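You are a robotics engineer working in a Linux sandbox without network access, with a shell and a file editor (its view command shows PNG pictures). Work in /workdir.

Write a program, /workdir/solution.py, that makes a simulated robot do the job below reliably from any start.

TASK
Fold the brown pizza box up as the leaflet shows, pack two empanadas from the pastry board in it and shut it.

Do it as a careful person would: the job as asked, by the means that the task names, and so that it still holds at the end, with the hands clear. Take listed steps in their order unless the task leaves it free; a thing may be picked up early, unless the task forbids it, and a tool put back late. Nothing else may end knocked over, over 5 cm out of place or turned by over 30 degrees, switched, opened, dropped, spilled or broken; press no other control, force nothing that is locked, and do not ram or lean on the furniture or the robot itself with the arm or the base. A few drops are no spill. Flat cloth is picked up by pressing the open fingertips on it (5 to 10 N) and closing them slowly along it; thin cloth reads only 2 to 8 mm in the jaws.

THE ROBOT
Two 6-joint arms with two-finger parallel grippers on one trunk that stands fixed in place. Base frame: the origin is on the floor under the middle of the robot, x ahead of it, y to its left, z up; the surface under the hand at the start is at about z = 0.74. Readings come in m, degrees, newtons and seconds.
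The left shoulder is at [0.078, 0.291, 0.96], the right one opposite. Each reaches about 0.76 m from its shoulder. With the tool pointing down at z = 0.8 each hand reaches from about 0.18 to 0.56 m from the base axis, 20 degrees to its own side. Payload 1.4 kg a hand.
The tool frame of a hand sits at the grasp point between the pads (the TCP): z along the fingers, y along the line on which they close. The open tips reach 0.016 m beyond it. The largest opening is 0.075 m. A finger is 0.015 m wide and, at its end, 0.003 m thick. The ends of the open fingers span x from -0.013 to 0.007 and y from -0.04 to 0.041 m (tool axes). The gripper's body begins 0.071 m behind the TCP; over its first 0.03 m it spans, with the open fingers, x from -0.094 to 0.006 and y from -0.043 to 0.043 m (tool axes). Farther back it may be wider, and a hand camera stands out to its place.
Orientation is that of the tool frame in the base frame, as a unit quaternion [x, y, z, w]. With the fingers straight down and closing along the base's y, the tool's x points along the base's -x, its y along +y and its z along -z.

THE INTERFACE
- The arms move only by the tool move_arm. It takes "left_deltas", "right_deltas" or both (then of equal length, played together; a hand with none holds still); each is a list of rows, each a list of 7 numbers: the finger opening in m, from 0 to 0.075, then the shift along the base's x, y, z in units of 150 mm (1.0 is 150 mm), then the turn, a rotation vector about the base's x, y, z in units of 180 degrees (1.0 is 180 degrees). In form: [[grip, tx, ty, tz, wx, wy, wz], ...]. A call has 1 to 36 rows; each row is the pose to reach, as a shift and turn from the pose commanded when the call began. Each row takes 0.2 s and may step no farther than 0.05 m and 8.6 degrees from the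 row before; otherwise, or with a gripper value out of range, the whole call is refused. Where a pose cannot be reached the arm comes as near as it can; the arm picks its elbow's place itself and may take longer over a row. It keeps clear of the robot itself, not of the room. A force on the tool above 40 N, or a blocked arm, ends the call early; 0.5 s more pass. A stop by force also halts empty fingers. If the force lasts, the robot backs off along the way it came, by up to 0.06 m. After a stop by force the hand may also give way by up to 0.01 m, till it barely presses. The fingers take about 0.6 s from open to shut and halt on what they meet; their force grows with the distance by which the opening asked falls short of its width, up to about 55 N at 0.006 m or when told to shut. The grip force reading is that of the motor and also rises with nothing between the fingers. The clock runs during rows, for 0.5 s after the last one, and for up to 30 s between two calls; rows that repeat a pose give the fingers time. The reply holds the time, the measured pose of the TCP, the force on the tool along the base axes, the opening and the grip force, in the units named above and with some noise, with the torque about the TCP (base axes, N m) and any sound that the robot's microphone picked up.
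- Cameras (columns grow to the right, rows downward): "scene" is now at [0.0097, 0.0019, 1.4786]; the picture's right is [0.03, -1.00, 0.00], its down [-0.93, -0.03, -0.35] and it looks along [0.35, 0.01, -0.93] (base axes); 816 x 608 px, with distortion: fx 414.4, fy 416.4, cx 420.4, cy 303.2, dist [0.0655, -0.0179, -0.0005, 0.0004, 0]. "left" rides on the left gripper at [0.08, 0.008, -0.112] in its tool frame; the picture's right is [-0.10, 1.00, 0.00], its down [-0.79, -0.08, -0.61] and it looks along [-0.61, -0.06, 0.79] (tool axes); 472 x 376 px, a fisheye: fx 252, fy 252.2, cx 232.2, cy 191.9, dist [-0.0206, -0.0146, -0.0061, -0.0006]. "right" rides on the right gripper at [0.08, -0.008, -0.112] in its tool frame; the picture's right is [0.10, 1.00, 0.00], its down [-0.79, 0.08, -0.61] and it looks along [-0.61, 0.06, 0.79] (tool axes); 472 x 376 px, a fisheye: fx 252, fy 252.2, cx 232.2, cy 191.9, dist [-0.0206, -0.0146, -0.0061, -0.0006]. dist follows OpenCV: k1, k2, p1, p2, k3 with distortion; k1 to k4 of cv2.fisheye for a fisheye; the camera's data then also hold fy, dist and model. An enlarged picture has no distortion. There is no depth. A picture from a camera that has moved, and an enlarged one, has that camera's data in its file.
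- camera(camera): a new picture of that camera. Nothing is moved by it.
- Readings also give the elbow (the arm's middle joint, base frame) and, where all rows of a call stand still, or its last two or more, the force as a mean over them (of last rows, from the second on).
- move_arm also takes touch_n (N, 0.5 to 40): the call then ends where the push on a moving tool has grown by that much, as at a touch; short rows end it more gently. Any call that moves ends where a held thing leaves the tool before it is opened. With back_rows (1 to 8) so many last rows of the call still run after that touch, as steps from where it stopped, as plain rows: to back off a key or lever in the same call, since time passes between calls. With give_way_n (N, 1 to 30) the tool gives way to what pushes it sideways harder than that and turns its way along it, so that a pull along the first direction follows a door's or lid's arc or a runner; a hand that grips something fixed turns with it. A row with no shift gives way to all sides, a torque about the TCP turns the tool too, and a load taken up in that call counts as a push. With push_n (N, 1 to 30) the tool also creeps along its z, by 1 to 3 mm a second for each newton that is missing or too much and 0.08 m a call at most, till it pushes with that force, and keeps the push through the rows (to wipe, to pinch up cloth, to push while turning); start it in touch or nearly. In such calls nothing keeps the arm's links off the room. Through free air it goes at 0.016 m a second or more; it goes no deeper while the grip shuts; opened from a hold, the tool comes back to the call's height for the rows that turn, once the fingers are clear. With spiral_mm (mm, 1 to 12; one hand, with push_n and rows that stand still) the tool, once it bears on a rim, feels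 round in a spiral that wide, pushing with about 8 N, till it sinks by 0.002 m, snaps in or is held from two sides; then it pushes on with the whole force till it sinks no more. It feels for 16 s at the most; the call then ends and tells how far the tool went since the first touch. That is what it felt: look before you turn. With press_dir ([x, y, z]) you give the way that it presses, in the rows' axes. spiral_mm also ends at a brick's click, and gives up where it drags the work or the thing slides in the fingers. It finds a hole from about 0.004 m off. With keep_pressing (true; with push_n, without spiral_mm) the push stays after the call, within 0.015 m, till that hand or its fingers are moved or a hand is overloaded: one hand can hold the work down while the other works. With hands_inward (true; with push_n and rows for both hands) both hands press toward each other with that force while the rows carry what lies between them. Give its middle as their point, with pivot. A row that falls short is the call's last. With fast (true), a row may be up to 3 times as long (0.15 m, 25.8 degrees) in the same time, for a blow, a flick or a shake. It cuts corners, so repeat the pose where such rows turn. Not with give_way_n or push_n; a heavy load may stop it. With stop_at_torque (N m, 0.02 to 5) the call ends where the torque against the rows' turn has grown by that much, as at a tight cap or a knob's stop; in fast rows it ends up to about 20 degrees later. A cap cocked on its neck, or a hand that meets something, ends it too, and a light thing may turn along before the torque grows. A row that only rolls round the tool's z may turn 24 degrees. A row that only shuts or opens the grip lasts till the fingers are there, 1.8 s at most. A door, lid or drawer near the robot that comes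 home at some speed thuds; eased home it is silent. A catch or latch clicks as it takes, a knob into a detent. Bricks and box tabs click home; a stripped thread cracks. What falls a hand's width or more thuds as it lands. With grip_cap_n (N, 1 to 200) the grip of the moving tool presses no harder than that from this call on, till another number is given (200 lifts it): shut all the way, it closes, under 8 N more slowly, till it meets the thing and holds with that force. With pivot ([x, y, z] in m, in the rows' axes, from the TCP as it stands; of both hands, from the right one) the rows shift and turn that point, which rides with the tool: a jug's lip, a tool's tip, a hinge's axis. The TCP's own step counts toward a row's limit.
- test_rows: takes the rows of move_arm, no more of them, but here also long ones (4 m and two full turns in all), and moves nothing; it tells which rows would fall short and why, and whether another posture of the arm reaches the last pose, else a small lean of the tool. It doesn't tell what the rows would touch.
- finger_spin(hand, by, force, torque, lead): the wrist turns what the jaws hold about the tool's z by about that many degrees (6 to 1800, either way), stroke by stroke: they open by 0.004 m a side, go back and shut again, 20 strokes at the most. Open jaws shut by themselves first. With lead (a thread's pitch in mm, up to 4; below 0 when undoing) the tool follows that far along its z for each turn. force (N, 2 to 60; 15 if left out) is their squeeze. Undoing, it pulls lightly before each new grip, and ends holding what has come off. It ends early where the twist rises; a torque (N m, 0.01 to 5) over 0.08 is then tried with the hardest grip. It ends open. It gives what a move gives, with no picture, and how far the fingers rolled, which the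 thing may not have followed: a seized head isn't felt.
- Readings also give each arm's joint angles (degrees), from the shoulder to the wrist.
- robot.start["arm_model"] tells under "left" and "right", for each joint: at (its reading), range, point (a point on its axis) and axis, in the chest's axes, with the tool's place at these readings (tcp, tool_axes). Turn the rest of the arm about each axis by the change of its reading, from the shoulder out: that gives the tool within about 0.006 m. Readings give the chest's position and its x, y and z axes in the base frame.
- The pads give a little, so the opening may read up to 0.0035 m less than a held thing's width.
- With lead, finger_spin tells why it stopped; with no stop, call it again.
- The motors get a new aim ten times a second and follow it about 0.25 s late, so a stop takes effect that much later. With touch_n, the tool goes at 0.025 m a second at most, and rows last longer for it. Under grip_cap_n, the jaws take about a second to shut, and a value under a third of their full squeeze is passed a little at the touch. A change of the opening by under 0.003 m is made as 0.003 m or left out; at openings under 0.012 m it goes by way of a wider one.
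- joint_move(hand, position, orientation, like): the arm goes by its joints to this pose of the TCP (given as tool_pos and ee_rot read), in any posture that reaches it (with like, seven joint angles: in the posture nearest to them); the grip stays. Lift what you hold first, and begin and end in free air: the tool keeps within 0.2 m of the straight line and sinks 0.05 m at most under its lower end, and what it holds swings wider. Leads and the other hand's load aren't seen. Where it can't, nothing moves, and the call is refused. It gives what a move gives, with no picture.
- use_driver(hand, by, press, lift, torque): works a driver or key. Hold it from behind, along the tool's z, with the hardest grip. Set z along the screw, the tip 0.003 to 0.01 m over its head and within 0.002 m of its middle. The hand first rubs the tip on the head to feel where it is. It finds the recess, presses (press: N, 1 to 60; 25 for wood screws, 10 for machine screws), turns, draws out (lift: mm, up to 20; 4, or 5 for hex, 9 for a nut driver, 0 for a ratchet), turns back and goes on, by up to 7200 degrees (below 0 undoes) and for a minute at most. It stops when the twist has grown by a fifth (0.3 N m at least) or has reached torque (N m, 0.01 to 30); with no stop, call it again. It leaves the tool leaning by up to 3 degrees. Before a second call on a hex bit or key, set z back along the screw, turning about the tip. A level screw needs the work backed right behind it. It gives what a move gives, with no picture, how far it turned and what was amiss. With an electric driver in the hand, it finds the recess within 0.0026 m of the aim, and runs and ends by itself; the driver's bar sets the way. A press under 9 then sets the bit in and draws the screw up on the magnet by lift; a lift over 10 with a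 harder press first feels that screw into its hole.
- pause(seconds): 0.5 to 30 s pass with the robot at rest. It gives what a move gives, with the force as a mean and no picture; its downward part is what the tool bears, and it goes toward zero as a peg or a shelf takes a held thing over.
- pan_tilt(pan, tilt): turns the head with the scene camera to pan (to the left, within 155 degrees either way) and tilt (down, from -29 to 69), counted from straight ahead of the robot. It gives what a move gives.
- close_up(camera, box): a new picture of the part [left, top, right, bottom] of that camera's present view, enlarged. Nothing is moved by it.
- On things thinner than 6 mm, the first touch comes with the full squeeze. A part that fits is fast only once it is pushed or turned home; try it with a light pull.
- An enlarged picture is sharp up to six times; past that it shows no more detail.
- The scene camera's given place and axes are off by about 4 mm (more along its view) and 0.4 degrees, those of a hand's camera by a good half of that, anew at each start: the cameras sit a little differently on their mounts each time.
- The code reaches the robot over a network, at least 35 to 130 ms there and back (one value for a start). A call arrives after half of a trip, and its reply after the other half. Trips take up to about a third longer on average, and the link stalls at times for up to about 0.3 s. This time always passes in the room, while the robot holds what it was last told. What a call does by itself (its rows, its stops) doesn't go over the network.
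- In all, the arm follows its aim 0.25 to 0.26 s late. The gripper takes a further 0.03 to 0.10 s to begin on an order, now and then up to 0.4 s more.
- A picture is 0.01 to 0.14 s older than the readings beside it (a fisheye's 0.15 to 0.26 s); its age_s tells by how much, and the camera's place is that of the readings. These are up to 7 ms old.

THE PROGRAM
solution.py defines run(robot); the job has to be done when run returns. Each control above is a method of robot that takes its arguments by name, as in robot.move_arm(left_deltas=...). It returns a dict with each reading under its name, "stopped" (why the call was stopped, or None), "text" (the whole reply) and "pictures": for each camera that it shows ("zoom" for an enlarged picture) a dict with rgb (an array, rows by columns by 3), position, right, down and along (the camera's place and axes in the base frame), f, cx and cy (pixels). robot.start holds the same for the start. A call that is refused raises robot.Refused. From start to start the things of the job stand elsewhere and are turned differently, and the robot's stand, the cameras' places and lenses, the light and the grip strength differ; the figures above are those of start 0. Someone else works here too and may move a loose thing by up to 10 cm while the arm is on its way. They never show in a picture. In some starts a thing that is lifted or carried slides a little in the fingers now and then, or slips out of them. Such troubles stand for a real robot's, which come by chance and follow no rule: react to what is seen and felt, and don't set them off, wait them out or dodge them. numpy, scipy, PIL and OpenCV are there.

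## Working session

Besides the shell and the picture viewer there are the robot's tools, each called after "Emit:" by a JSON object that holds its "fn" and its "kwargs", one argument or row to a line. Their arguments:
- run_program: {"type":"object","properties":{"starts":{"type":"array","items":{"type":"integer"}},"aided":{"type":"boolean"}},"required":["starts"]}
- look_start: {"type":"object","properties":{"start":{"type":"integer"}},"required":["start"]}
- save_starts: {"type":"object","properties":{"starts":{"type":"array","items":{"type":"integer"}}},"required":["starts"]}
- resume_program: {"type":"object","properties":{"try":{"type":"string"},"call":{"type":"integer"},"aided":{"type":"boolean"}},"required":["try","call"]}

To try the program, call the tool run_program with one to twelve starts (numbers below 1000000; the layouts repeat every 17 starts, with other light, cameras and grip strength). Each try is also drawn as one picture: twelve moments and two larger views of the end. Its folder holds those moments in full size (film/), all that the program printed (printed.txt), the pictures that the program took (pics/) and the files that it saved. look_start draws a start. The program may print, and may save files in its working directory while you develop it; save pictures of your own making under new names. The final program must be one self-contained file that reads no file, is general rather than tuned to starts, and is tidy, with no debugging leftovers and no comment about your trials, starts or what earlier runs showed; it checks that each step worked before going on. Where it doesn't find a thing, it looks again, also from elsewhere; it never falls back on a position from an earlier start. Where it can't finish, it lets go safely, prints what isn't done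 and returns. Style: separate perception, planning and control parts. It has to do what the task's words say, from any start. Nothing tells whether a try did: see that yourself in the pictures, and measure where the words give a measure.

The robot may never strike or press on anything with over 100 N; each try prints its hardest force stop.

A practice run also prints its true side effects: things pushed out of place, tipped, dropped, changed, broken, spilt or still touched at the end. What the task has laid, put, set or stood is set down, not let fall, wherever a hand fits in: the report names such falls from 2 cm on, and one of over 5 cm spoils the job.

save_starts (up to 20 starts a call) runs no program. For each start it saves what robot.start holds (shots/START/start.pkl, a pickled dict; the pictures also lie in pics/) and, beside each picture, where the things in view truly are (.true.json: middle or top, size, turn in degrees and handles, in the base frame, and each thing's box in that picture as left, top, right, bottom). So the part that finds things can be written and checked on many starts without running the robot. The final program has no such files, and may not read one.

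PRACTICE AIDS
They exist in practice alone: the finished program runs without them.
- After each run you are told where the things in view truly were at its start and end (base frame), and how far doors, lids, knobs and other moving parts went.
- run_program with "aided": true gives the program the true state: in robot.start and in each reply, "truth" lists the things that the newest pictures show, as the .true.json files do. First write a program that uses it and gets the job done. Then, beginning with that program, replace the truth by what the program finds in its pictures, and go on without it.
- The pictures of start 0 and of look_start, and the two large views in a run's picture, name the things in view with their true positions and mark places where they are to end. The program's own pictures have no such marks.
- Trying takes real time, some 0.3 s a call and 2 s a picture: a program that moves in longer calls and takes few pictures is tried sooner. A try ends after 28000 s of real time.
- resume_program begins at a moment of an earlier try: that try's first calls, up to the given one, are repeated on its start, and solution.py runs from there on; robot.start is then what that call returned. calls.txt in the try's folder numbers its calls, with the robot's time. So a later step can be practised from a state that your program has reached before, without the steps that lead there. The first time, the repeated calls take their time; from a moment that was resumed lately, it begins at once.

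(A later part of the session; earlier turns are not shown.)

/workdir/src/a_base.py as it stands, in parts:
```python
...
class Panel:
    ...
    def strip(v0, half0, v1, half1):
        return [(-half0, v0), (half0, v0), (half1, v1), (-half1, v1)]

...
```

```bash
cd /workdir && for r in 36 39 41 45 35 38 44 50; do grep -h "strokes (Sweep\|SETBACK raise" runs/081_start$r/log.txt | cut -c1-110 | tail -3; done;  python3 dev/lg.py 081_start36 245 266 | cut -c1-130; python3 dev/lg.py 081_start44 | grep "front wall" | cut -c1-80;  grep -h "FirstLift" runs/081_start44/log.txt | sed -n 13,30p | cut -c1-140; sed -n '/^class Shape/,$p' src/c_kinematics.py
```

```text
158 216s strokes (Sweep(left, 90, [ 0. 30.]), Hold(right, 270, [-20. -25.]))
226 295s strokes (Sweep(right, 270, [-12. -30.]), Hold(left, 135, [ 0. 10.]))
265 337s strokes (Sweep(right, 270, [-12. -30.]), Hold(left, 135, [ 0. 10.]))
282 397s strokes (Sweep(right, 270, [-12. -30.]), Hold(left, 135, [ 0. 10.]))
323 438s strokes (Sweep(right, 270, [-12. -15.]), Hold(left, 135, [15. 25.]))
360 470s SETBACK raise the near side right hand would fall short: row 7, 8, 9, 10, 11, 12, 13 (row 7: the arm 
154 209s strokes (Sweep(left, 135, [ 0. 15.]), Hold(right, 230, [-20. -25.]))
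220 287s strokes (Sweep(right, 270, [-12. -30.]), Hold(left, 135, [ 0. 10.]))
242 317s SETBACK raise the near side right hand would fall short: row 1, 2, 3, 4, 5, 6 (row 1: the arm would m
254 331s strokes (Sweep(right, 270, [-12. -15.]), Hold(left, 135, [15. 25.]))
287 363s SETBACK raise the near side right hand would fall short: row 11, 12, 13 (row 11: the arm would meet t
215 276s strokes (Sweep(right, 270, [-12. -30.]), Hold(left, 135, [ 0. 10.]))
224 287s SETBACK raise the near side right hand would fall short: row 4, 5 (row 4: the arm would meet the robo
246 319s strokes (Sweep(right, 270, [  0. -30.]), Hold(left, 135, [15. 10.]))
236 324s strokes (Sweep(right, 270, [  0. -15.]), Hold(left, 135, [15. 25.]))
265 349s SETBACK raise the near side right hand would fall short: row 5, 6 (row 5: the arm would meet the othe
278 362s strokes (Sweep(right, 270, [-12. -30.]), Hold(left, 135, [ 0. 10.]))
145 174s strokes (Sweep(left, 90, [ 0. 30.]), Hold(right, 180, [  0. -25.]))
229 292s strokes (Sweep(left, 90, [ 0. 15.]), Hold(right, 230, [  0. -25.]))
148 201s strokes (Sweep(left, 90, [0. 0.]), Hold(right, 270, [-20. -25.]))
211 276s strokes (Sweep(right, 270, [  0. -15.]), Hold(left, 135, [15. 10.]))
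== 081_start36
246 Sweep r [-117 -12.8 17.2] > [-100 -10 30] F [3 0 -1] R11 o0 NS=38 |444,67,20
248 Sweep r [-113.8 -12.6 21.1] > [-95 -10 30] F [3 0 2] R13 o0 NS=45 |444,67,20
250 Sweep r [-107.8 -12.4 25.8] > [-92 -10 32] F [5 0 2] R15 o0 NS=56 |444,67,20
252 Sweep r [-48.1 -5.5 54.6] > [-87 -10 33] F [7 0 2] R5 o0 NS=58 |444,67,20
254 Sweep r [-45.6 -17 20.9] > [-59 -10 23] F [3 0 -3] R8 o0 NS=51 |444,67,20
256 Sweep r [-55.6 -21.9 4.3] > [-53 -10 18] F [3 0 -8] R10 o0 |444,67,20
258 Sweep r [-98.3 -12.8 77.3] > [-98 -10 80] F [0 0 0] R4 o0 |444,67,20
265 LOOK [440.6 62.8 20.2] NS:50/? NFE:0/? NBE:-0/0 err[-3.4 -4.2 0.2]
265 STEP raise the near side box [440.6 62.8 20.2] FBE=-12 FFE=-12 FS=85 NS=51 TRUE FBE=-12 FFE=-12 FS=85 NS=51 |444,67,20
265 strokes (Sweep(right, 270, [-12 -30]), Hold(left, 135, [0 10]))
439 fold front wall over a: FirstLiftL IW:9/-0!;
455 fold front wall over a: FirstLiftL IW:12/1!;
471 fold front wall over a: FirstLiftL IW:17/2!;
487 fold front wall over a: FirstLiftL IW:20/3!;
505 fold front wall over a: FirstLiftL IW:15/5!;
523 fold front wall over a: RELOC@527[355 120 5] FrontWallR+HoldL STOP@588 SB@58
439 617s strokes (FirstLift(left, 180, [-0.  0.]),)
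444 622s    FirstLift l tip [   2.  -137.5    9.7] goal [   0 -137    8] F [0 0 0] R3 o75  |342,242,-15
448 626s    FirstLift l tip [  -2.2 -140.     2.7] goal [   0 -143    1] F [  0   0 -12] R17 o64  |341,240,-15
450 633s    FirstLift l tip [   1.2 -140.4    4.4] goal [   0 -140    2] F [  0   0 -25] R21 o60 IW=1 WT=1 |341,239,-15
452 636s    FirstLift l tip [   1.8 -132.6   12.9] goal [   0 -136   15] F [  0   0 -25] R27 o36 WT=2 |343,243,-15
454 639s    FirstLift l tip [  8.4 -57.1  73.9] goal [  0 -56  75] F [0 0 0] R7 o75  |343,242,-15
455 639s strokes (FirstLift(left, 180, [-0.  0.]),)
460 643s    FirstLift l tip [   1.7 -138.3    8.2] goal [   0 -137    8] F [0 0 0] R4 o75  |343,242,-15
464 646s    FirstLift l tip [   0.6 -140.7    2.4] goal [   0 -143    1] F [  0   0 -12] R17 o64  |343,240,-15
466 654s    FirstLift l tip [   4.1 -141.2    4.5] goal [   0 -141    2] F [  0   0 -25] R23 o59 WT=3 |342,239,-15
468 656s    FirstLift l tip [   2.8 -138.2   15.3] goal [   0 -137   15] F [  0   0 -25] R26 o47 FFE=88 IW=16 WT=20 |344,243,-15
470 660s    FirstLift l tip [  5.9 -56.2  73.9] goal [  0 -57  75] F [0 0 0] R7 o75 FBE=84 FFE=87 IW=1 NBE=87 WT=4 |344,244,-15
471 660s strokes (FirstLift(left, 180, [-0.  0.]),)
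476 664s    FirstLift l tip [   0.8 -136.8    9.8] goal [   0 -137    9] F [0 0 0] R3 o75  |344,244,-15
480 667s    FirstLift l tip [   0.5 -139.7    2.5] goal [   0 -143    1] F [  0   0 -12] R17 o64  |343,241,-15
482 675s    FirstLift l tip [   3.9 -140.     4.2] goal [   0 -140    2] F [  0   0 -25] R22 o60 IW=2 WT=5 |343,241,-15
484 676s    FirstLift l tip [   3.1 -137.3   15.5] goal [   0 -136   15] F [  0   0 -25] R30 o50 FFE=91 IW=17 WT=22 |344,242,-15
486 680s    FirstLift l tip [  4.5 -55.7  72.6] goal [  0 -56  75] F [0 0 0] R7 o74 FFE=87 IW=2 WT=5 |344,244,-15
class Shape:
    """An arm in one posture: points on its hand, and balls that cover its links and motors."""

    RADII = np.r_[[38] * 6, 60, [36] * 6, 48, 41, 36, 36, 41, 31, 31]

    def __init__(self, linkage, opening):
        self.linkage = linkage
        finger = FINGER + (0, max(opening, 0) / 2, 0)
        finger[:, 1] = np.minimum(finger[:, 1], 60 + 0.2 * finger[:, 0])
        self.local = np.vstack([finger, finger * (1, -1, 1), PALM, CAMERA])
        self.hand = self.local @ linkage.axes.T + linkage.tcp

    @cached_property
    def balls(self):
        (_, shoulder, elbow, pitch, wrist, _), axes = self.linkage.joint_points, self.linkage.joint_axes
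        bulge = cross(pitch - elbow, axes[1]) / norm(pitch - elbow)
        return np.vstack([np.linspace(shoulder, elbow, 7), np.linspace(elbow + 45 * bulge, pitch + 12 * bulge, 8)[1:-1],
                          np.linspace(pitch, wrist, 3), wrist + np.outer((35, 64), axes[4]),
                          wrist - np.outer((30, 55), axes[5])])

    @cached_property
    def tree(self):
        return cKDTree(self.hand)

    @property
    def above_tips(self):
        return self.hand[self.local[:, 2] < TIP[2] - 14]

    @property
    def shelf_gap(self):
        x, _, z = np.vstack([self.hand, self.balls[-7:]]).T
        beside = np.maximum(np.maximum(SHELF_LEVELS[0] - z, z - SHELF_LEVELS[1]), 0)
        gaps = np.where(beside > 0, np.hypot(np.maximum(x - SHELF_FRONT, 0), beside), x - SHELF_FRONT)
        return min(gaps[:-7].min(), (gaps[-7:] - self.RADII[-7:]).min())

    def gap(self, other):
        return min(self.tree.query(other.hand, distance_upper_bound=40)[0].min(),
                   (self.tree.query(other.balls)[0] - self.RADII).min(),
                   (other.tree.query(self.balls)[0] - self.RADII).min(),
                   (np.linalg.norm(self.balls[:, None] - other.balls, axis=2) - self.RADII[:, None] - self.RADII).min())

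    def solids(self):
        """Convex pieces that cover the arm: fingers and palm first."""
        cuts = np.cumsum([len(FINGER), len(FINGER), len(PALM)])
        cube = np.array(list(itertools.product((-1.1, 1.1), repeat=3)))
        return np.split(self.hand, cuts) + [ball + radius * cube for ball, radius in zip(self.balls, self.RADII)]
```

```bash
cd /workdir && cat > dev/sw.py <<'EOF'
import sys,re,glob
for f in sorted(glob.glob(f'/workdir/runs/{sys.argv[1]}/log.txt')):
    ang={}; line=None
    for l in open(f):
        for k,v in re.findall(r' ([NF]S)=(-?\d+)',l.split('TRUE')[-1]): ang[k]=v
        if 'strokes (Sweep' in l: line=[f.split('/')[3][-2:],l.split()[0],re.sub(r'[ .]+',' ',l.split('Sweep')[1].strip())]
        elif line and 'Sweep' in l and 'tip' in l:
            t,g,F=[list(map(float,x.split())) for x in re.findall(r'\[([^\]]*)\]',l)[:3]]; s=1 if t[0]>0 else -1
            line.append(f"{s*t[0]-81.5:.0f},{t[2]:.0f}({-s*F[0]:.0f},{F[2]:.0f})={ang.get('FS' if s>0 else 'NS')}")
        elif line and ('LOOK' in l or 'SETBACK' in l): print(' '.join(line[:3]+line[4:]), 'SB' if 'SETB' in l else ''); line=None
EOF
python3 dev/sw.py '081*'
```

```text
35 150 (left, 90, [12 0 ]), Hold(right, 270, [-20 -10 ])) 45,2(6,0)=7 41,16(7,-1)=26 35,25(4,-2)=41 30,30(3,-1)=50 16,38(4,1)=72 -3,38(4,0)=100 -20,30(4,-2)=131 -24,28(3,-3)=137 -26,26(3,-8)=141 -26,25(4,-11)=144 -27,23(5,-14)=147 -28,22(6,-17)=151 -30,18(7,-20)=159 19,81(-0,0)=89 
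35 215 (right, 270, [-12 -30 ]), Hold(left, 135, [ 0 10 ])) SB
35 246 (right, 270, [ 0 -30 ]), Hold(left, 135, [15 10 ])) 46,4(6,0)=25 40,13(7,-1)=38 33,21(4,-2)=53 32,21(3,-1)=54 16,29(4,2)=78 -1,30(4,0)=102 -11,26(4,-2)=123 -15,23(3,-3)=132 -17,22(4,-4)=136 -14,18(3,-8)=139 -13,16(4,-11)=140 -12,16(5,-14)=142 -12,15(6,-17)=143 -12,15(7,-20)=145 14,81(0,0)=84 
36 158 (left, 90, [ 0 30 ]), Hold(right, 270, [-20 -25 ])) 46,1(6,0)=15 40,14(7,-1)=33 35,21(4,-2)=45 26,28(3,-1)=60 9,34(4,1)=85 -4,34(4,-1)=103 -17,29(4,-2)=128 -20,26(4,-4)=135 -20,25(3,-8)=137 -19,25(4,-11)=140 -20,25(5,-14)=143 -21,23(6,-17)=144 -22,23(7,-20)=147 16,80(-0,0)=85 
36 226 (right, 270, [-12 -30 ]), Hold(left, 135, [ 0 10 ])) 43,2(6,0)=16 40,10(7,-1)=26 36,16(4,-2)=37 36,17(3,-1)=38 32,21(3,2)=45 26,26(5,2)=56 -33,55(7,2)=58 -36,21(3,-3)=51 -26,4(3,-8)=51 17,77(0,0)=51 
36 265 (right, 270, [-12 -30 ]), Hold(left, 135, [ 0 10 ])) 29,24(2,0)=52 19,28(4,-2)=66 11,31(3,-1)=78 -5,32(4,-1)=104 -18,26(3,-2)=129 -21,24(4,-3)=136 -24,22(3,-8)=141 -25,21(4,-11)=144 -26,20(5,-14)=148 16,80(0,0)=84 
38 175 (left, 90, [0 0 ]), Hold(right, 320, [-20 -25 ])) 46,1(6,0)=12 41,15(7,-1)=32 35,22(4,-2)=45 29,27(3,-1)=55 12,35(4,1)=80 -4,35(4,-1)=102 -17,29(4,-2)=126 -21,26(4,-4)=135 -23,25(3,-8)=138 -23,23(4,-11)=142 -23,23(5,-14)=144 -23,22(6,-17)=147 -26,20(7,-20)=149 16,81(-0,0)=86 
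38 236 (right, 270, [ 0 -15 ]), Hold(left, 135, [15 25 ])) 47,1(6,0)=8 44,13(7,-1)=23 38,22(4,-2)=38 34,27(3,-1)=47 22,35(4,2)=66 4,39(4,1)=93 -12,34(4,-1)=116 -21,28(4,-3)=135 SB
38 278 (right, 270, [-12 -30 ]), Hold(left, 135, [ 0 10 ])) 12,29(2,0)=77 -11,34(4,0)=114 -22,28(3,-2)=135 -24,26(3,-3)=138 -27,24(3,-8)=143 -29,22(4,-11)=148 -31,19(5,-14)=154 17,80(0,0)=87 
39 175 (left, 270, [ 0 30 ]), Hold(right, 230, [-20 -25 ])) 43,8(6,0)=13 38,16(7,-1)=25 28,26(4,-2)=41 21,30(3,-1)=51 -2,40(4,0)=84 -19,38(3,-2)=108 -20,34(3,-2)=111 -26,27(4,-4)=130 -27,25(3,-8)=135 -25,25(4,-11)=136 -25,24(5,-14)=139 -27,21(6,-17)=142 -27,21(7,-20)=144 20,89(-0,0)=82 
39 282 (right, 270, [-12 -30 ]), Hold(left, 135, [ 0 10 ])) 44,1(6,0)=12 42,10(7,-1)=21 38,16(4,-2)=32 37,18(3,-1)=35 34,21(3,2)=42 31,24(5,3)=47 22,30(7,3)=64 -54,70(8,1)=50 -34,20(4,-4)=50 -25,4(3,-8)=50 18,76(0,0)=50 
39 323 (right, 270, [-12 -15 ]), Hold(left, 135, [15 25 ])) 28,21(3,0)=54 21,26(4,-2)=66 12,28(3,-1)=79 -0,29(4,0)=99 -9,27(4,-2)=118 -16,23(4,-3)=133 -17,21(4,-4)=136 -18,20(3,-8)=140 -20,20(4,-11)=143 -20,19(5,-14)=146 -22,17(6,-17)=150 -24,14(7,-20)=160 SB
41 154 (left, 135, [ 0 15 ]), Hold(right, 230, [-20 -25 ])) 45,2(6,0)=10 41,16(7,-1)=30 36,23(4,-2)=41 27,30(3,-1)=56 11,37(4,1)=80 -2,38(4,-1)=99 -18,32(4,-2)=125 -21,26(4,-4)=135 -15,20(3,-8)=135 -13,20(4,-11)=136 -11,20(5,-14)=138 -12,19(6,-17)=140 -13,18(7,-20)=140 18,84(-0,0)=82 
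41 220 (right, 270, [-12 -30 ]), Hold(left, 135, [ 0 10 ])) 43,1(6,0)=14 40,7(7,-1)=22 36,16(4,-2)=34 36,16(3,-1)=34 32,21(3,2)=44 26,26(5,2)=55 3,34(7,2)=89 -18,30(6,-2)=124 -25,25(5,-5)=138 -28,23(3,-8)=143 -30,22(4,-11)=147 22,71(0,0)=82 
44 145 (left, 90, [ 0 30 ]), Hold(right, 180, [ 0 -25 ])) 47,2(6,0)=12 42,15(7,-1)=29 33,25(4,-2)=47 25,31(3,-1)=60 11,36(4,1)=80 -5,35(4,-1)=103 -20,26(4,-2)=134 -20,25(4,-3)=136 -18,23(3,-8)=138 -19,21(4,-11)=140 -19,21(5,-14)=142 -19,20(6,-17)=144 -20,19(7,-20)=146 15,80(-0,0)=84 
44 229 (left, 90, [ 0 15 ]), Hold(right, 230, [ 0 -25 ])) 46,1(6,0)=15 41,11(7,-1)=28 33,21(4,-2)=42 29,25(3,-1)=50 17,33(4,1)=70 1,36(4,0)=91 -6,31(4,-2)=103 -19,25(4,-3)=128 -22,23(5,-4)=136 -24,21(3,-8)=141 -25,20(4,-11)=143 -26,19(5,-14)=146 17,80(0,0)=82 
45 146 (left, 90, [0 0 ]), Hold(right, 320, [-20 -25 ])) 45,1(6,0)=12 41,14(7,-1)=30 38,20(4,-2)=38 29,28(3,-1)=54 15,34(4,1)=74 -4,36(4,0)=102 -17,31(4,-2)=124 -22,27(4,-4)=135 -23,25(3,-8)=138 -24,24(4,-11)=142 -23,24(5,-14)=144 -24,23(6,-17)=146 -26,21(7,-20)=149 18,81(-0,0)=87 
45 211 (right, 270, [-12 -30 ]), Hold(left, 135, [ 0 10 ])) 44,2(6,0)=14 41,10(7,-1)=24 37,17(4,-2)=33 35,20(3,-1)=39 32,22(3,2)=45 31,23(6,2)=47 28,25(7,3)=52 1,36(8,2)=94 -51,42(7,-3)=53 SB
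45 254 (right, 270, [-12 -15 ]), Hold(left, 135, [15 25 ])) 26,24(3,0)=58 18,28(4,-2)=70 12,29(3,-1)=79 -3,30(4,-1)=104 -12,26(4,-2)=124 -17,22(4,-4)=136 -20,21(3,-8)=141 -20,20(4,-11)=144 -22,19(5,-14)=147 -23,17(6,-17)=152 SB
50 148 (left, 90, [0 0 ]), Hold(right, 270, [-20 -25 ])) 46,1(6,0)=14 40,14(7,-1)=32 31,26(4,-2)=51 24,30(3,-1)=62 7,35(4,1)=87 -7,34(4,-1)=106 -19,29(4,-2)=128 -21,26(4,-4)=135 -23,25(3,-8)=138 -24,24(4,-11)=142 -24,23(5,-14)=144 -24,23(6,-17)=146 -26,21(7,-20)=148 19,83(-0,0)=86 
50 211 (right, 270, [ 0 -15 ]), Hold(left, 135, [15 10 ])) 46,2(6,0)=14 44,7(7,-1)=19 38,17(4,-2)=36 36,20(3,-1)=41 29,26(3,2)=54 10,34(5,2)=83 -8,33(5,-1)=108 -20,26(4,-3)=134 -21,25(4,-4)=137 -23,23(3,-8)=141 -24,22(4,-11)=143 -26,21(5,-14)=147 -27,19(6,-17)=151 18,76(0,0)=87 
```

```bash
cd /workdir && cat > dev/fw.py <<'EOF'
import sys,re,glob
for f in sorted(glob.glob(f'/workdir/runs/{sys.argv[1]}/log.txt')):
    ang={}; line=None
    for l in open(f):
        for k,v in re.findall(r' (W|WT|IW)=(-?\d+)',l.split('TRUE')[-1]): ang[k]=v
        if 'strokes (FrontWall' in l: line=[f.split('/')[3][-2:],l.split()[0],re.sub(r'[ .]+',' ',l.split('FrontWall')[1].split(')')[0].strip())]
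        elif line and 'FrontWall' in l and 'tip' in l:
            t,g,F=[list(map(float,x.split())) for x in re.findall(r'\[([^\]]*)\]',l)[:3]]
            line.append(f"{t[1]-g[1]:+.0f},{t[2]-g[2]:+.0f}={ang.get('W',0)}/{ang.get('WT',0)}/{ang.get('IW',0)}")
        elif line and 'click' in l: line.append('CLICK%d'%l.count('click'))
        elif line and ('LOOK' in l or 'SETBACK' in l): print(' '.join(line[:3]+line[4:int(sys.argv[2])]), 'SB' if 'SETB' in l else ''); line=None
EOF
python3 dev/fw.py '081*' 13; python3 dev/fw.py '082*' 50
```

```text
35 491 (right, 180, [-12 0 ] +2,-1=0/3/8 +0,+0=10/13/22 -7,-2=18/17/27 +6,-1=78/12/20 +9,-1=91/12/19 +2,+0=91/20/26 +6,-1=91/39/29 +10,-2=91/56/29 +10,-2=91/67/32 
36 509 (right, 180, [-12 0 ] +3,-0=0/1/6 -2,+0=9/9/15 -12,-2=16/13/20 +0,-0=76/10/16 +5,-0=91/10/14 +0,+1=91/19/22 +4,-1=92/41/24 +7,-2=92/61/24 +5,+2=92/66/26 
38 532 (right, 180, [-12 0 ] +3,+0=0/12/6 -3,-3=9/7/14 -14,-5=16/13/19 -4,+4=71/11/17 +3,-0=91/8/13 -1,+1=91/20/20 +3,-1=91/43/22 +6,-2=91/63/22 +5,-4=91/80/22 
39 590 (right, 180, [-12 0 ] +1,+0=0/9/9 -0,-0=10/11/23 -10,-1=17/14/27 +2,+0=77/10/20 +7,-0=91/10/20 +3,+1=91/17/28 +7,-4=91/42/31 +10,-4=91/59/31 +7,-4=91/69/33 
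41 516 (right, 180, [-25 0 ] +1,-1=-1/2/5 -6,-7=8/10/13 -17,-8=14/15/18 -5,-3=73/13/15 +3,-4=91/12/13 -0,-2=93/21/20 +0,-2=94/40/22 +4,-0=94/56/22 +2,+8=94/56/23 
41 607 (right, 180, [-25 0 ] +6,-2=65/58/12 +18,-1=53/58/12 +18,-1=53/58/12 +13,-7=49/57/12 +4,-12=37/52/11 -2,-14=29/54/11 -9,-17=29/46/10 -15,-13=19/46/10 -20,-10=6/46/10 
41 690 (right, 180, [-25 0 ] +6,-4=19/53/10 +11,-4=24/53/10 +10,-5=24/58/12 +16,-3=24/58/12 +16,-3=24/58/12 +12,-8=24/58/12 +1,-14=24/58/12 -6,-20=22/56/12 -15,-21=20/56/12 
41 777 (right, 180, [-25 0 ] +6,-1=20/54/10 +10,-3=25/54/10 +9,-4=26/59/12 +19,-2=25/58/12 +18,-4=25/58/12 +12,-9=25/58/12 +1,-15=25/58/12 -8,-21=22/56/12 -16,-21=20/56/12 
41 862 (right, 180, [-25 0 ] +7,-2=15/54/11 +11,-4=23/54/11 +12,-4=25/58/12 +18,-2=25/58/12 +18,-3=25/58/12 +12,-9=25/58/12 -1,-15=25/58/12 -6,-20=22/56/12 -16,-21=17/54/12 
41 949 (right, 180, [-25 0 ] +8,-4=22/56/10 +11,-3=24/56/10 +10,-3=25/58/12 +18,-2=25/58/12 +18,-3=25/58/12 +12,-8=25/58/12 +0,-16=25/58/12 -8,-20=22/56/12 -17,-22=17/56/12 
41 1034 (right, 180, [-25 0 ] +7,-3=16/53/11 +12,-2=25/53/11 +11,-6=25/58/12 +19,-4=25/58/12 +19,-4=25/58/12 +11,-10=25/58/12 -0,-15=25/58/12 -6,-20=22/56/12 -16,-23=15/55/12 
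44 542 (right, 180, [-12 0 ] +1,-2=0/4/5 -0,-2=10/17/16 -9,-3=17/22/20 +0,-2=74/17/15 +6,-3=90/16/13 +2,-0=92/24/19 +4,-3=92/44/21 +6,-1=92/54/26 +5,+3=92/55/34 
45 461 (right, 180, [-12 0 ] +2,-2=0/1/10 -0,-4=10/9/22 -10,-8=17/14/29 +2,-4=77/8/21 +6,-6=91/9/21 -0,-3=91/16/30 +1,-3=91/37/31 +4,-2=91/56/31 +2,-4=91/74/31 
50 492 (right, 180, [-25 0 ] +2,+1=0/4/5 -3,-5=8/12/14 -14,-5=14/18/19 +0,-2=75/15/15 +6,-2=91/14/13 -0,-0=91/23/20 +3,-5=91/51/22 +6,-4=91/67/22 +3,-6=91/86/22 
50 492 (right, 180, [-25 0 ] -2,+1=0/4/5 -5,-4=9/14/15 -15,-6=16/19/20 -1,-3=78/14/14 +2,-3=91/14/14 -3,-2=91/26/20 +1,-4=91/50/21 +2,+1=91/56/20 +1,-4=91/72/20 -2,-7=91/89/20 -3,-3=91/98/23 -2,+2=91/98/57 -2,+0=90/72/109 +0,+2=91/75/106 CLICK2 +1,-0=91/81/100 +3,-2=91/83/97 -2,+0=90/83/97 -2,-1=90/83/96 -0,-4=90/83/96 -2,-1=90/83/96 -0,+0=89/83/96 
```

```bash
cd /workdir && wc -l src/*.py && ls dev && ls runs | tail -20
```

```text
   199 src/a_base.py
   457 src/b_perception.py
   146 src/c_kinematics.py
   298 src/d_control.py
   120 src/d_eyes.py
   746 src/e_strokes.py
   186 src/f_planning.py
   466 src/g_job.py
  2618 total
an1.py
an2.py
an3.py
an4.py
an5.py
an6.py
an7.py
bounds.pkl
build.py
cal1.py
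calib.pkl
clear.py
crop.py
dry.py
dry2.py
e1.py
e10.py
e11.py
e12.py
e13.py
e14.py
e15.py
e16.py
e17.py
e18.py
e19.py
e2.py
e20.py
e21.py
e22.py
e23.py
e24.py
e25.py
e26.py
e27.py
e28.py
e29.py
e3.py
e30.py
e31.py
e32.py
e33.py
e34.py
e35.py
e36.py
e37.py
e38.py
e39.py
e4.py
e40.py
e41.py
e42.py
e43.py
e44.py
e45.py
e46.py
e47.py
e48.py
e49.py
e5.py
e50.py
e6.py
e7.py
e8.py
e9.py
env.py
fit1.py
fit10.py
fit11.py
fit12.py
fit13.py
fit2.py
fit3.py
fit4.py
fit5.py
fit6.py
fit7.py
fit8.py
fit9.py
fl.py
flat.py
fw.py
geom.py
hooks.py
kin.py
lg.py
lib0.py
lib1.py
map.py
mk.sh
newfood.py
newvis.py
p2.py
p3.py
p4.py
p5.py
plan.py
prim.py
prim_pinch.py
prim_two.py
probe1.py
probe2.py
probe3.py
reach1.py
rect.py
seq.py
sheet.py
sub.py
sw.py
t1.py
t10.py
t11.py
t2.py
t3.py
t4.py
t5.py
t6.py
t7.py
t8.py
t9.py
top.py
v1.py
v2.py
v3.py
v4.py
vcache.py
vindex.pkl
w1.py
w2.py
w3.py
w4.py
w5.py
w6.py
w7.py
w8.py
w9.py
076_start41
076_start44
076_start45
076_start50
077_start16
077_start39
077_start45
078_start45
079_start45
080_start45
081_start35
081_start36
081_start38
081_start39
081_start41
081_start44
081_start45
081_start50
082_start50
083_start50
```

```bash
cd /workdir && cat src/g_job.py
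```

```text
# ---------------------------------------------------------------------------------------
# The job
# ---------------------------------------------------------------------------------------

class Step:
    """A part of the job: when it is done, which strokes may do it, and what they should leave.

    `teams` gives alternatives; each is a list of strokes for the working hand, and maybe one for the other.
    """

    tries, needed = 4, True
    result = {}         # the creases as the step should leave them
    watch = {}          # the creases to measure after each attempt, with their least and most angle
    stages = ({},)      # the states in which it calls for different strokes
    headroom = 80       # how high a hand has to rise to be clear of the box

    def __init__(self):
        self.upset = False      # the last attempt was broken off
        self.chosen = ()        # its strokes
        self.failed = []        # the stances of attempts that came to nothing

    def weigh(self, strokes):
        for stroke in strokes:
            stroke.cost += self.failed.count(stroke.stance)
        return strokes

    def choose(self, job):
        return job.planner.choose([list(map(self.weigh, team)) for team in self.teams(job.box)])

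    def perform(self, job, stroke, holder=None):
        if holder:
            job.bring(holder)
            holder.run(job.bot)
        own = {stroke.panel: (0, stroke.MOST)} if isinstance(stroke, Pinch) else None
        job.bring(stroke, own if isinstance(stroke, Curl) else None)
        stroke.run(job.bot)
        if own:
            job.box = job.glance(stroke.hand, own)
        else:
            self.review(job, stroke)

    def review(self, job, stroke):
        job.park(stroke.hand, box=job.box.folded(self.result))
        job.look(self.watch, self.result)

    def progress(self, box):
        return sum(box.angles[name] for name in self.watch)


def pinches(kind, box, panel, asides=(0,)):
    along_u = PANELS[panel].outward[0] == 0
    cameras = {"left": (180,) if along_u else (90, 270), "right": (180,) if along_u else (270, 90)}
    usual = "right" if panel == "inner wall" else "left"
    return [([kind(hand, box, camera, lean, cost + i / 4 + (hand != usual) / 2, panel=panel, aside=aside)
              for hand in HANDS for i, aside in enumerate(asides)
              for camera, lean, cost in level_stances(cameras[hand], (0, 10, -8, 20))],)]


class RaiseSide(Step):
    tries = 10

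    def __init__(self, side):
        super().__init__()
        self.what, self.sign, self.panel = f"raise the {side} side", SIDES[side], side + " side"
        ears = [f"{side} {end} ear" for end in ("front", "back")]
        self.result = {self.panel: 86, **dict.fromkeys(ears, -20)}
        self.watch = {self.panel: (0, 95), **dict.fromkeys(ears, (-50, 0))}
        self.stages = ({self.panel: 0}, {self.panel: 12})

    def done(self, job):
        return job.box.angles[self.panel] >= 79

    def teams(self, box):
        if box.angles[self.panel] < (20 if self.upset else 5):
            return pinches(FirstLift, box, self.panel, (0, 20, -20))
        teams = []
        for hand, way, cameras in (("left", 1, (90, 270, 135, 225, 180)), ("right", -1, (270, 90, 225, 135, 180))):
            sweeps = [Sweep(hand, box, camera, lean, cost + i / 2 + (way < 0) / 2, panel=self.panel, aside=way * aside)
                      for i, aside in enumerate((10, 40))
                      for camera, lean, cost in stances(cameras if self.sign > 0 else cameras[:2],
                                                        (0, 12 * self.sign), (0, 15 * way, 30 * way))]
            spots = [(u, -way * v) for v in (15, 40) for u in (0, -20 * self.sign)]
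            teams.append((sweeps, holders(other(hand), box, spots, 22)))
        return teams


class FoldEar(Step):
    def __init__(self, side, end):
        super().__init__()
        self.what, self.side, self.end = f"fold the {side} {end} ear in", side, end
        self.ear = f"{side} {end} ear"
        self.result, self.watch = {self.ear: 87}, {self.ear: (-50, 100), side + " side": (55, 95)}

    def done(self, job):
        return job.box.angles[self.ear] >= 72

    def teams(self, box):
        way, teams = 1 if self.end == "back" else -1, []
        bearings = ((180 + 90 * way, 0), (180 + 70 * way, 0), (180 + 55 * way, 0), (180, 55), (180 - 20 * way, 50))
        for hand, outward in (("left", 1), ("right", -1)):
            folds = [EarFold(hand, box, camera, lean, cost + i / 4 + (outward != way), side=self.side, end=self.end,
                             swivel=swivel) for i, (bearing, swivel) in enumerate(bearings)
                     for camera, lean, cost in stances((bearing,), (0, -9, 6), np.array([0, 12, 22, -8]) * outward)]
            spots = [(0, -95 * way)] if outward == way else [(-u * SIDES[self.side], 100 * way) for u in (45, 62)]
            teams.append((folds, holders(other(hand), box, spots, 20)))
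        return teams


class StraightenSide(Step):
    tries, needed = 2, False

    def __init__(self, side):
        super().__init__()
        self.what, self.sign, self.panel = f"straighten the {side} side", SIDES[side], side + " side"
        self.result, self.watch, self.stages = {self.panel: 86}, {self.panel: (55, 95)}, ({self.panel: 72},)

    def done(self, job):
        return job.box.angles[self.panel] >= 82

    def teams(self, box):
        return [([Straighten(hand, box, *stance, panel=self.panel, aside=35 * way)
                  for stance in stances(cameras, (14 * self.sign, 5 * self.sign), (0, 15 * way, 30 * way))],
                 holders(other(hand), box, [(0, -95 * way)], 20))
                for hand, way, cameras in (("right", -1, (270, 125, 235, 180)), ("left", 1, (90, 235, 125, 180)))]


class CloseFront(Step):
    what, tries, headroom = "fold the front wall over and click its tabs in", 10, 110
    result = {"front wall": 89.5, "wall top": 87, "inner wall": 92.5, "near side": 89.5, "far side": 89.5,
              **{f"{side} {end} ear": 88 for side in SIDES for end in ("front", "back")}}
    watch = {"front wall": (0, 95), "wall top": (0, 100), "inner wall": (0, 115)}
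    stages = ({}, {"inner wall": 10})

    def done(self, job):
        return job.bot.clicks > 0 and self.progress(job.box) > 245

    def teams(self, box):
        if self.progress(box) < (15 if self.upset else 4.5):
            return pinches(FirstLift, box, "inner wall", (0, -15))
        rolls = [FrontWall("right", box, *stance) for stance in level_stances((180,), (12, 0, 25))]
        return [(rolls, holders("left", box, [(0, 50), (0, 35), (0, 95)], 22))]


class BendFlap(Step):
    """The flap is left springy: pressing on the front wall from inside, it is what keeps the lid shut."""

    tries = 9

    def __init__(self, panel, enough):
        super().__init__()
        self.what, self.panel, self.enough = f"bend the lid's {panel} up", panel, enough
        self.result, self.watch = {panel: enough + 6}, {panel: (0, 100)}
        self.stages = ({panel: 0}, {panel: 25})

    def done(self, job):
        return job.box.angles[self.panel] >= self.enough

    def teams(self, box):
        kind = FirstLift if box.angles[self.panel] < 13 else Curl
        return pinches(kind, box, self.panel, (0, -15) if self.panel == "flap" else (10, 20))


class CreaseBackWall(Step):
    what, headroom = "crease the back wall", 190
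    result, watch = {"back wall": 31}, {"back wall": (0, 70), "lid": (0, 50)}

    def done(self, job):
        return job.box.angles["back wall"] >= 20

    def teams(self, box):
        lifts = [RaiseLid("left", box, camera, lean, cost + (side == "far"), side=side) for side in SIDES
                 for camera, lean, cost in stances((90, 270), (0, -8), (0, 10))]
        holds = [Hold("right", box, *stance, spot=(0, -15), force=15)
                 for stance in stances((180,), (0, -15), (-35, -25, -42))]
        return [(lifts, holds)]


class Pack(Step):
    """The farther empanada goes first, to the box's far half: there the hand has room to lean toward the robot."""

    what, tries = "pack two empanadas", 9
    GRASPS = tuple(itertools.product((24, 14, 32, 4), (0, -8, 8, -15, 15, -22, 22)))
    loose, inside = (), ()      # the empanadas that are still to be moved, and those in the box with their u

    def done(self, job):
        return sum(bool(np.all(np.abs(job.box.local([*e.middle, 0])[:2]) < (58, 30))) for e in job.empanadas) >= 2

    def teams(self, box, grasps=((24, 0), (32, 0))):
        def places(empanada):
            u = -32 if any(u > 0 for e, u in self.inside if e is not empanada) else 32
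            return [Place("right", box, camera, grasp, i / 2 + abs(grasp[0] - 24) / 15 + abs(grasp[1]) / 5, spot=(u, 5))
                    for i, camera in enumerate((270, 90)) for grasp in grasps]

        fetches = [Fetch("right", box, camera, place.grasp, place.cost + 7 * i, empanada=e, place=place)
                   for i, e in enumerate(self.loose) for camera in (e.yaw + 180, e.yaw) for place in places(e)]
        return [(fetches or places(None),)]

    def choose(self, job):
        """An empanada that lies in the box but in the way of a second one is put right first."""
        box = job.box
        if len(job.empanadas) < 2:
            job.search_empanadas()
        self.inside = [(e, box.local([*e.middle, 0])[0]) for e in job.empanadas if box.holds(e.middle)]
        settled = [e for e, u in self.inside if 18 < abs(u) < 58 and abs(box.local([*e.middle, 0])[1]) < 30
                   and abs(wrap(2 * (e.yaw - box.yaw - 90))) < 40]
        self.loose = sorted((e for e in job.empanadas if e not in settled),
                            key=lambda e: (not box.holds(e.middle), -norm(e.middle - job.bot.arms["right"].chain.base[:2])))
        if not self.loose:
            raise Setback("no empanada is seen")
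        return job.planner.choose([list(map(self.weigh, team)) for team in self.teams(box, self.GRASPS)])

    def perform(self, job, fetch):
        job.travel("right", fetch.hover())
        fetch.aim_at(job.eyes.empanada_under("right", fetch.empanada))
        try:
            fetch.run(job.bot)
            fetch.place.box = job.glance("right", loaded=True)
            fetch.place.run(job.bot)
        except Setback:
            if fetch.holds(job.bot):
                fetch.put_back(job.bot)
            raise
        job.park("right")
        job.look(whole=True)


class ShutLid(Step):
    what, tries, headroom = "shut the lid", 6, 210
    result, watch = {"back wall": 89, "lid": 91, "flap": 87}, {"back wall": (15, 93), "lid": (0, 95)}

    def done(self, job):
        return job.box.angles["back wall"] > 82 and job.box.swing > 176

    def teams(self, box):
        return [([LidPush("left", box, *stance) for stance in stances((180, 150, 210), (0, -12, 12), (32, 24, 40))],
                 [Tuck("right", box, *stance) for stance in stances((180,), (0, -12, -24), (-15, -21))])]

    def perform(self, job, push, tuck):
        job.bring(tuck)
        tuck.run(job.bot)
        job.bring(push)
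        push.run(job.bot, tuck)
        self.review(job, tuck)


def make_steps():
    return [RaiseSide("far"), RaiseSide("near"),
            *(FoldEar(side, end) for side in ("near", "far") for end in ("back", "front")),
            StraightenSide("far"), StraightenSide("near"), CloseFront(),
            BendFlap("far wing", 86), BendFlap("near wing", 86), BendFlap("flap", 44),
            CreaseBackWall(), Pack(), ShutLid()]


class Job:
    TABLE = 740.0
    GAZES = ((15, 62), (40, 55), (-20, 55), (10, 45))       # pan and tilt
    VIEWS = ((90, (-60, 90, 72), (0, 0)), (90, (110, 40, 72), (0, 10)), (130, (20, -60, 72), (0, 25)),
             (180, (-30, -90, 72), (-10, 0)), (170, (0, 20, 90), (-25, 0)), (180, (-20, 150, 120), (5, 20)),
             (245, (60, 110, 72), (0, 0)))                  # the left hand's bearing, place and lean

    def __init__(self, robot):
        self.bot = Bot(robot)
        self.eyes, self.planner = Eyes(self.bot), Planner(self.bot.arms)
        self.box, self.empanadas = Box((400, 100, self.TABLE), 0), []
        self.sightings = {hand: ([], []) for hand in HANDS}
        self.steps = make_steps()

    def prepare(self):
        self.persist("find the box", self.survey)
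        self.persist("move the box within reach", self.relocate)
        for hand in HANDS:
            self.persist("calibrate an arm", lambda: self.calibrate(hand))

    def work(self):
        while self.steps:
            self.achieve(self.steps[0])
            self.steps.pop(0)

    def persist(self, what, action, tries=4):
        for _ in range(tries):
            try:
                return action()
            except Setback as setback:
                note("SETBACK", what, setback)
                self.recover(Step())
        raise GiveUp(f"could not {what}")

    def achieve(self, step):
        for _ in range(step.tries):
            if step.done(self):
                break
            note_step(self, step)
            before = step.progress(self.box)
            try:
                step.perform(self, *self.strokes_for(step))
                step.upset = False
            except Setback as setback:
                note("SETBACK", step.what, setback)
                step.upset = True
                self.recover(step)
            if step.upset or (step.watch and step.progress(self.box) < before + 3):
                step.failed += [stroke.stance for stroke in step.chosen]
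        if step.needed and not step.done(self):
            raise GiveUp(f"could not {step.what}")
        self.box = self.box.folded({name: angle for name, angle in step.result.items() if name not in step.watch})

    def strokes_for(self, step):
        for _ in range(3):
            step.chosen = step.choose(self) or ()
            if step.chosen:
                note("strokes", step.chosen)
                self.park(other(step.chosen[-1].hand), only=True)
                return step.chosen
            self.park()
            self.look(whole=True)
            self.relocate()
        raise Setback("the hands cannot reach")

    # Seeing

    def survey(self):
        self.park()
        for pan, tilt in self.GAZES:
            self.bot.call("pan_tilt", pan=pan, tilt=tilt)
            box = self.eyes.find_blank(self.TABLE)
            if box:
                self.box = box
                return self.look(whole=True)
        raise Setback("the blank is not seen")

    def look(self, watch=None, guess=None, whole=False):
        self.box = self.eyes.box_from_above(self.box, watch or {}, guess or {})
        note_look(self, "look", self.box, watch)
        if whole:
            self.empanadas, self.planner.surroundings = self.eyes.table(self.box)

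    def glance(self, hand, watch=None, loaded=False):
        box = self.eyes.box_from_hand(hand, self.box, watch or {}, loaded)
        note_look(self, "glance " + hand, box, watch)
        return box

    def search_empanadas(self):
        """Looks over the table with each hand's camera for what the head's camera does not show."""
        for hand, y in (("right", -200), ("right", -20), ("left", 150)):
            if len(self.empanadas) < 2:
                self.park(other(hand), only=True)
                self.travel(hand, Aim(np.array([400, y, 1010.0]), DOWN))
                self.empanadas += [e for e in self.eyes.empanadas(self.eyes.hand(hand), self.box, self.planner.surroundings)
                                   if all(norm(e.middle - known.middle) > 40 for known in self.empanadas)]

    def calibrate(self, hand):
        """Finds where the hand really is from its camera's views of the flat blank, and from a touch."""
        arm, (sightings, touches) = self.bot.arms[hand], self.sightings[hand]
        way, fresh = 1 if hand == "left" else -1, []
        for bearing, (u, v, z), (lean_u, lean_v) in self.VIEWS:
            cameras = [180 + way * (bearing + more - 180) for more in (0, 20, -20)]
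            views = [Peer(hand, self.box, camera, lean, cost + i / 2, place=(u + more, way * v, z))
                     for i, more in enumerate((0, -50, 50))
                     for camera, lean, cost in stances(cameras, lean_u + np.array([0, -15, 15]),
                                                       way * (lean_v + np.array([0, 15, -15])))]
            chosen = self.planner.choose([(views,)], spare=1)
            if chosen:
                self.travel(hand, chosen[0].hover())
                self.bot.settle(hand, 1)
                fresh += self.eyes.sight_hand(hand, self.box)
        self.park(hand)
        before = self.box
        self.look()
        if norm(self.box.place - before.place) > 3:
            raise Setback("the blank has moved")
        sightings += fresh
        if len(sightings) < 4 or not arm.calibrate(sightings, touches):
            raise Setback("too few views of the blank agree")
        for spots in ([(-60, 60 * way), (0, 60 * way)], [(90, 0), (50, 20 * way)]):
            chosen = self.planner.choose([(holders(hand, self.box, spots, 6),)])
            if chosen:
                self.bring(chosen[0])
                chosen[0].run(self.bot)
                touches.append((arm.joints - arm.offsets, self.TABLE + CARD - 0.3))
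                arm.calibrate(sightings, touches)
                self.lift(hand, Step.headroom)
        self.park(hand)

    # Moving

    def travel(self, hand, aim, box=None):
        self.bot.play({hand: self.planner.route(hand, aim, box or self.box)}, NO_CAP)

    def bring(self, stroke, watch=None):
        """Takes the hand to the stroke's start, and sets the stroke by what the hand's camera sees there."""
        self.travel(stroke.hand, stroke.hover())
        self.bot.pin_down(stroke.hand)
        stroke.box = self.glance(stroke.hand, watch)

    def lift(self, hand, height):
        """Lets go, takes the load off the hand and raises it straight up, as far as it can go of that way."""
        arm = self.bot.arms[hand]
        aim, up = arm.aim, arm.headroom(self.TABLE + height - arm.shape.hand[:, 2].min())
        opening = min(arm.opening + 10, WIDEST) if aim.opening == SHUT else aim.opening
        if up > 12 or aim.wrench.any() or aim.opening == SHUT:
            outward = Y if hand == "left" else -Y
            for aside in (0 * Y, 30 * outward, 30 * X, 70 * outward, 50 * (outward - X)):
                with suppress(NoWay):
                    self.bot.move({hand: [Aim(aim.tcp + aside / 5, aim.axes, opening, rows=3),
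                                          Aim(aim.tcp + aside + up * Z, aim.axes, opening)]}, speed=120)
                    return
            raise NoWay(f"the {hand} hand cannot rise")

    def park(self, first="left", only=False, height=Step.headroom, box=None):
        for hand in (first,) if only else (first, other(first)):
            place = np.array(self.planner.PARK[hand], float)
            if norm(self.bot.arms[hand].aim.tcp - place) > 40:
                self.lift(hand, height)
                self.travel(hand, Aim(place, DOWN), box)
            self.bot.pin_down(hand)

    def relocate(self):
        needs, angles = [], {}
        for step in self.steps:
            needs += [(step.teams, {**angles, **stage}) for stage in (step.stages if needs else ({}, *step.stages[1:]))]
            angles = {**angles, **step.result}
        strokes = self.planner.relocation(self.box, needs)
        if not strokes:
            raise Setback("no place for the box")
        start, goal = self.box, strokes[0].way[-1]
        if start.way_to(goal) < 6:
            return
        if len(strokes) == 1:
            self.bring(strokes[0])
        else:
            for drag in strokes:
                self.travel(drag.hand, drag.hover())
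            self.look()
            if start.way_to(self.box) > 20:
                raise Setback("the box has moved")
        strokes[0].run(self.bot, *strokes[1:])
        self.box = goal
        self.park()
        self.look(whole=True)

    def recover(self, step):
        """Gets the hands clear after a setback, and looks what has become of things."""
        for first, height in zip(HANDS * 2, [step.headroom] * 2 + [Step.headroom] * 2):
            try:
                self.park(first, height=height)
                return self.look(step.watch, step.result, whole=True) if self.eyes.table_edges else None
            except Setback as setback:
                note("SETBACK in recovery", setback)
        raise GiveUp("could not get the hands clear and see the box again")

    def let_go(self):
        for hand in HANDS:
            with suppress(Setback):
                self.lift(hand, Step.headroom)


def run(robot):
    job = Job(robot)
    try:
        job.prepare()
        job.work()
    except GiveUp as reason:
        job.let_go()
        print(f"Gave up: {reason}. Not done: {'; '.join(step.what for step in job.steps)}.")
```

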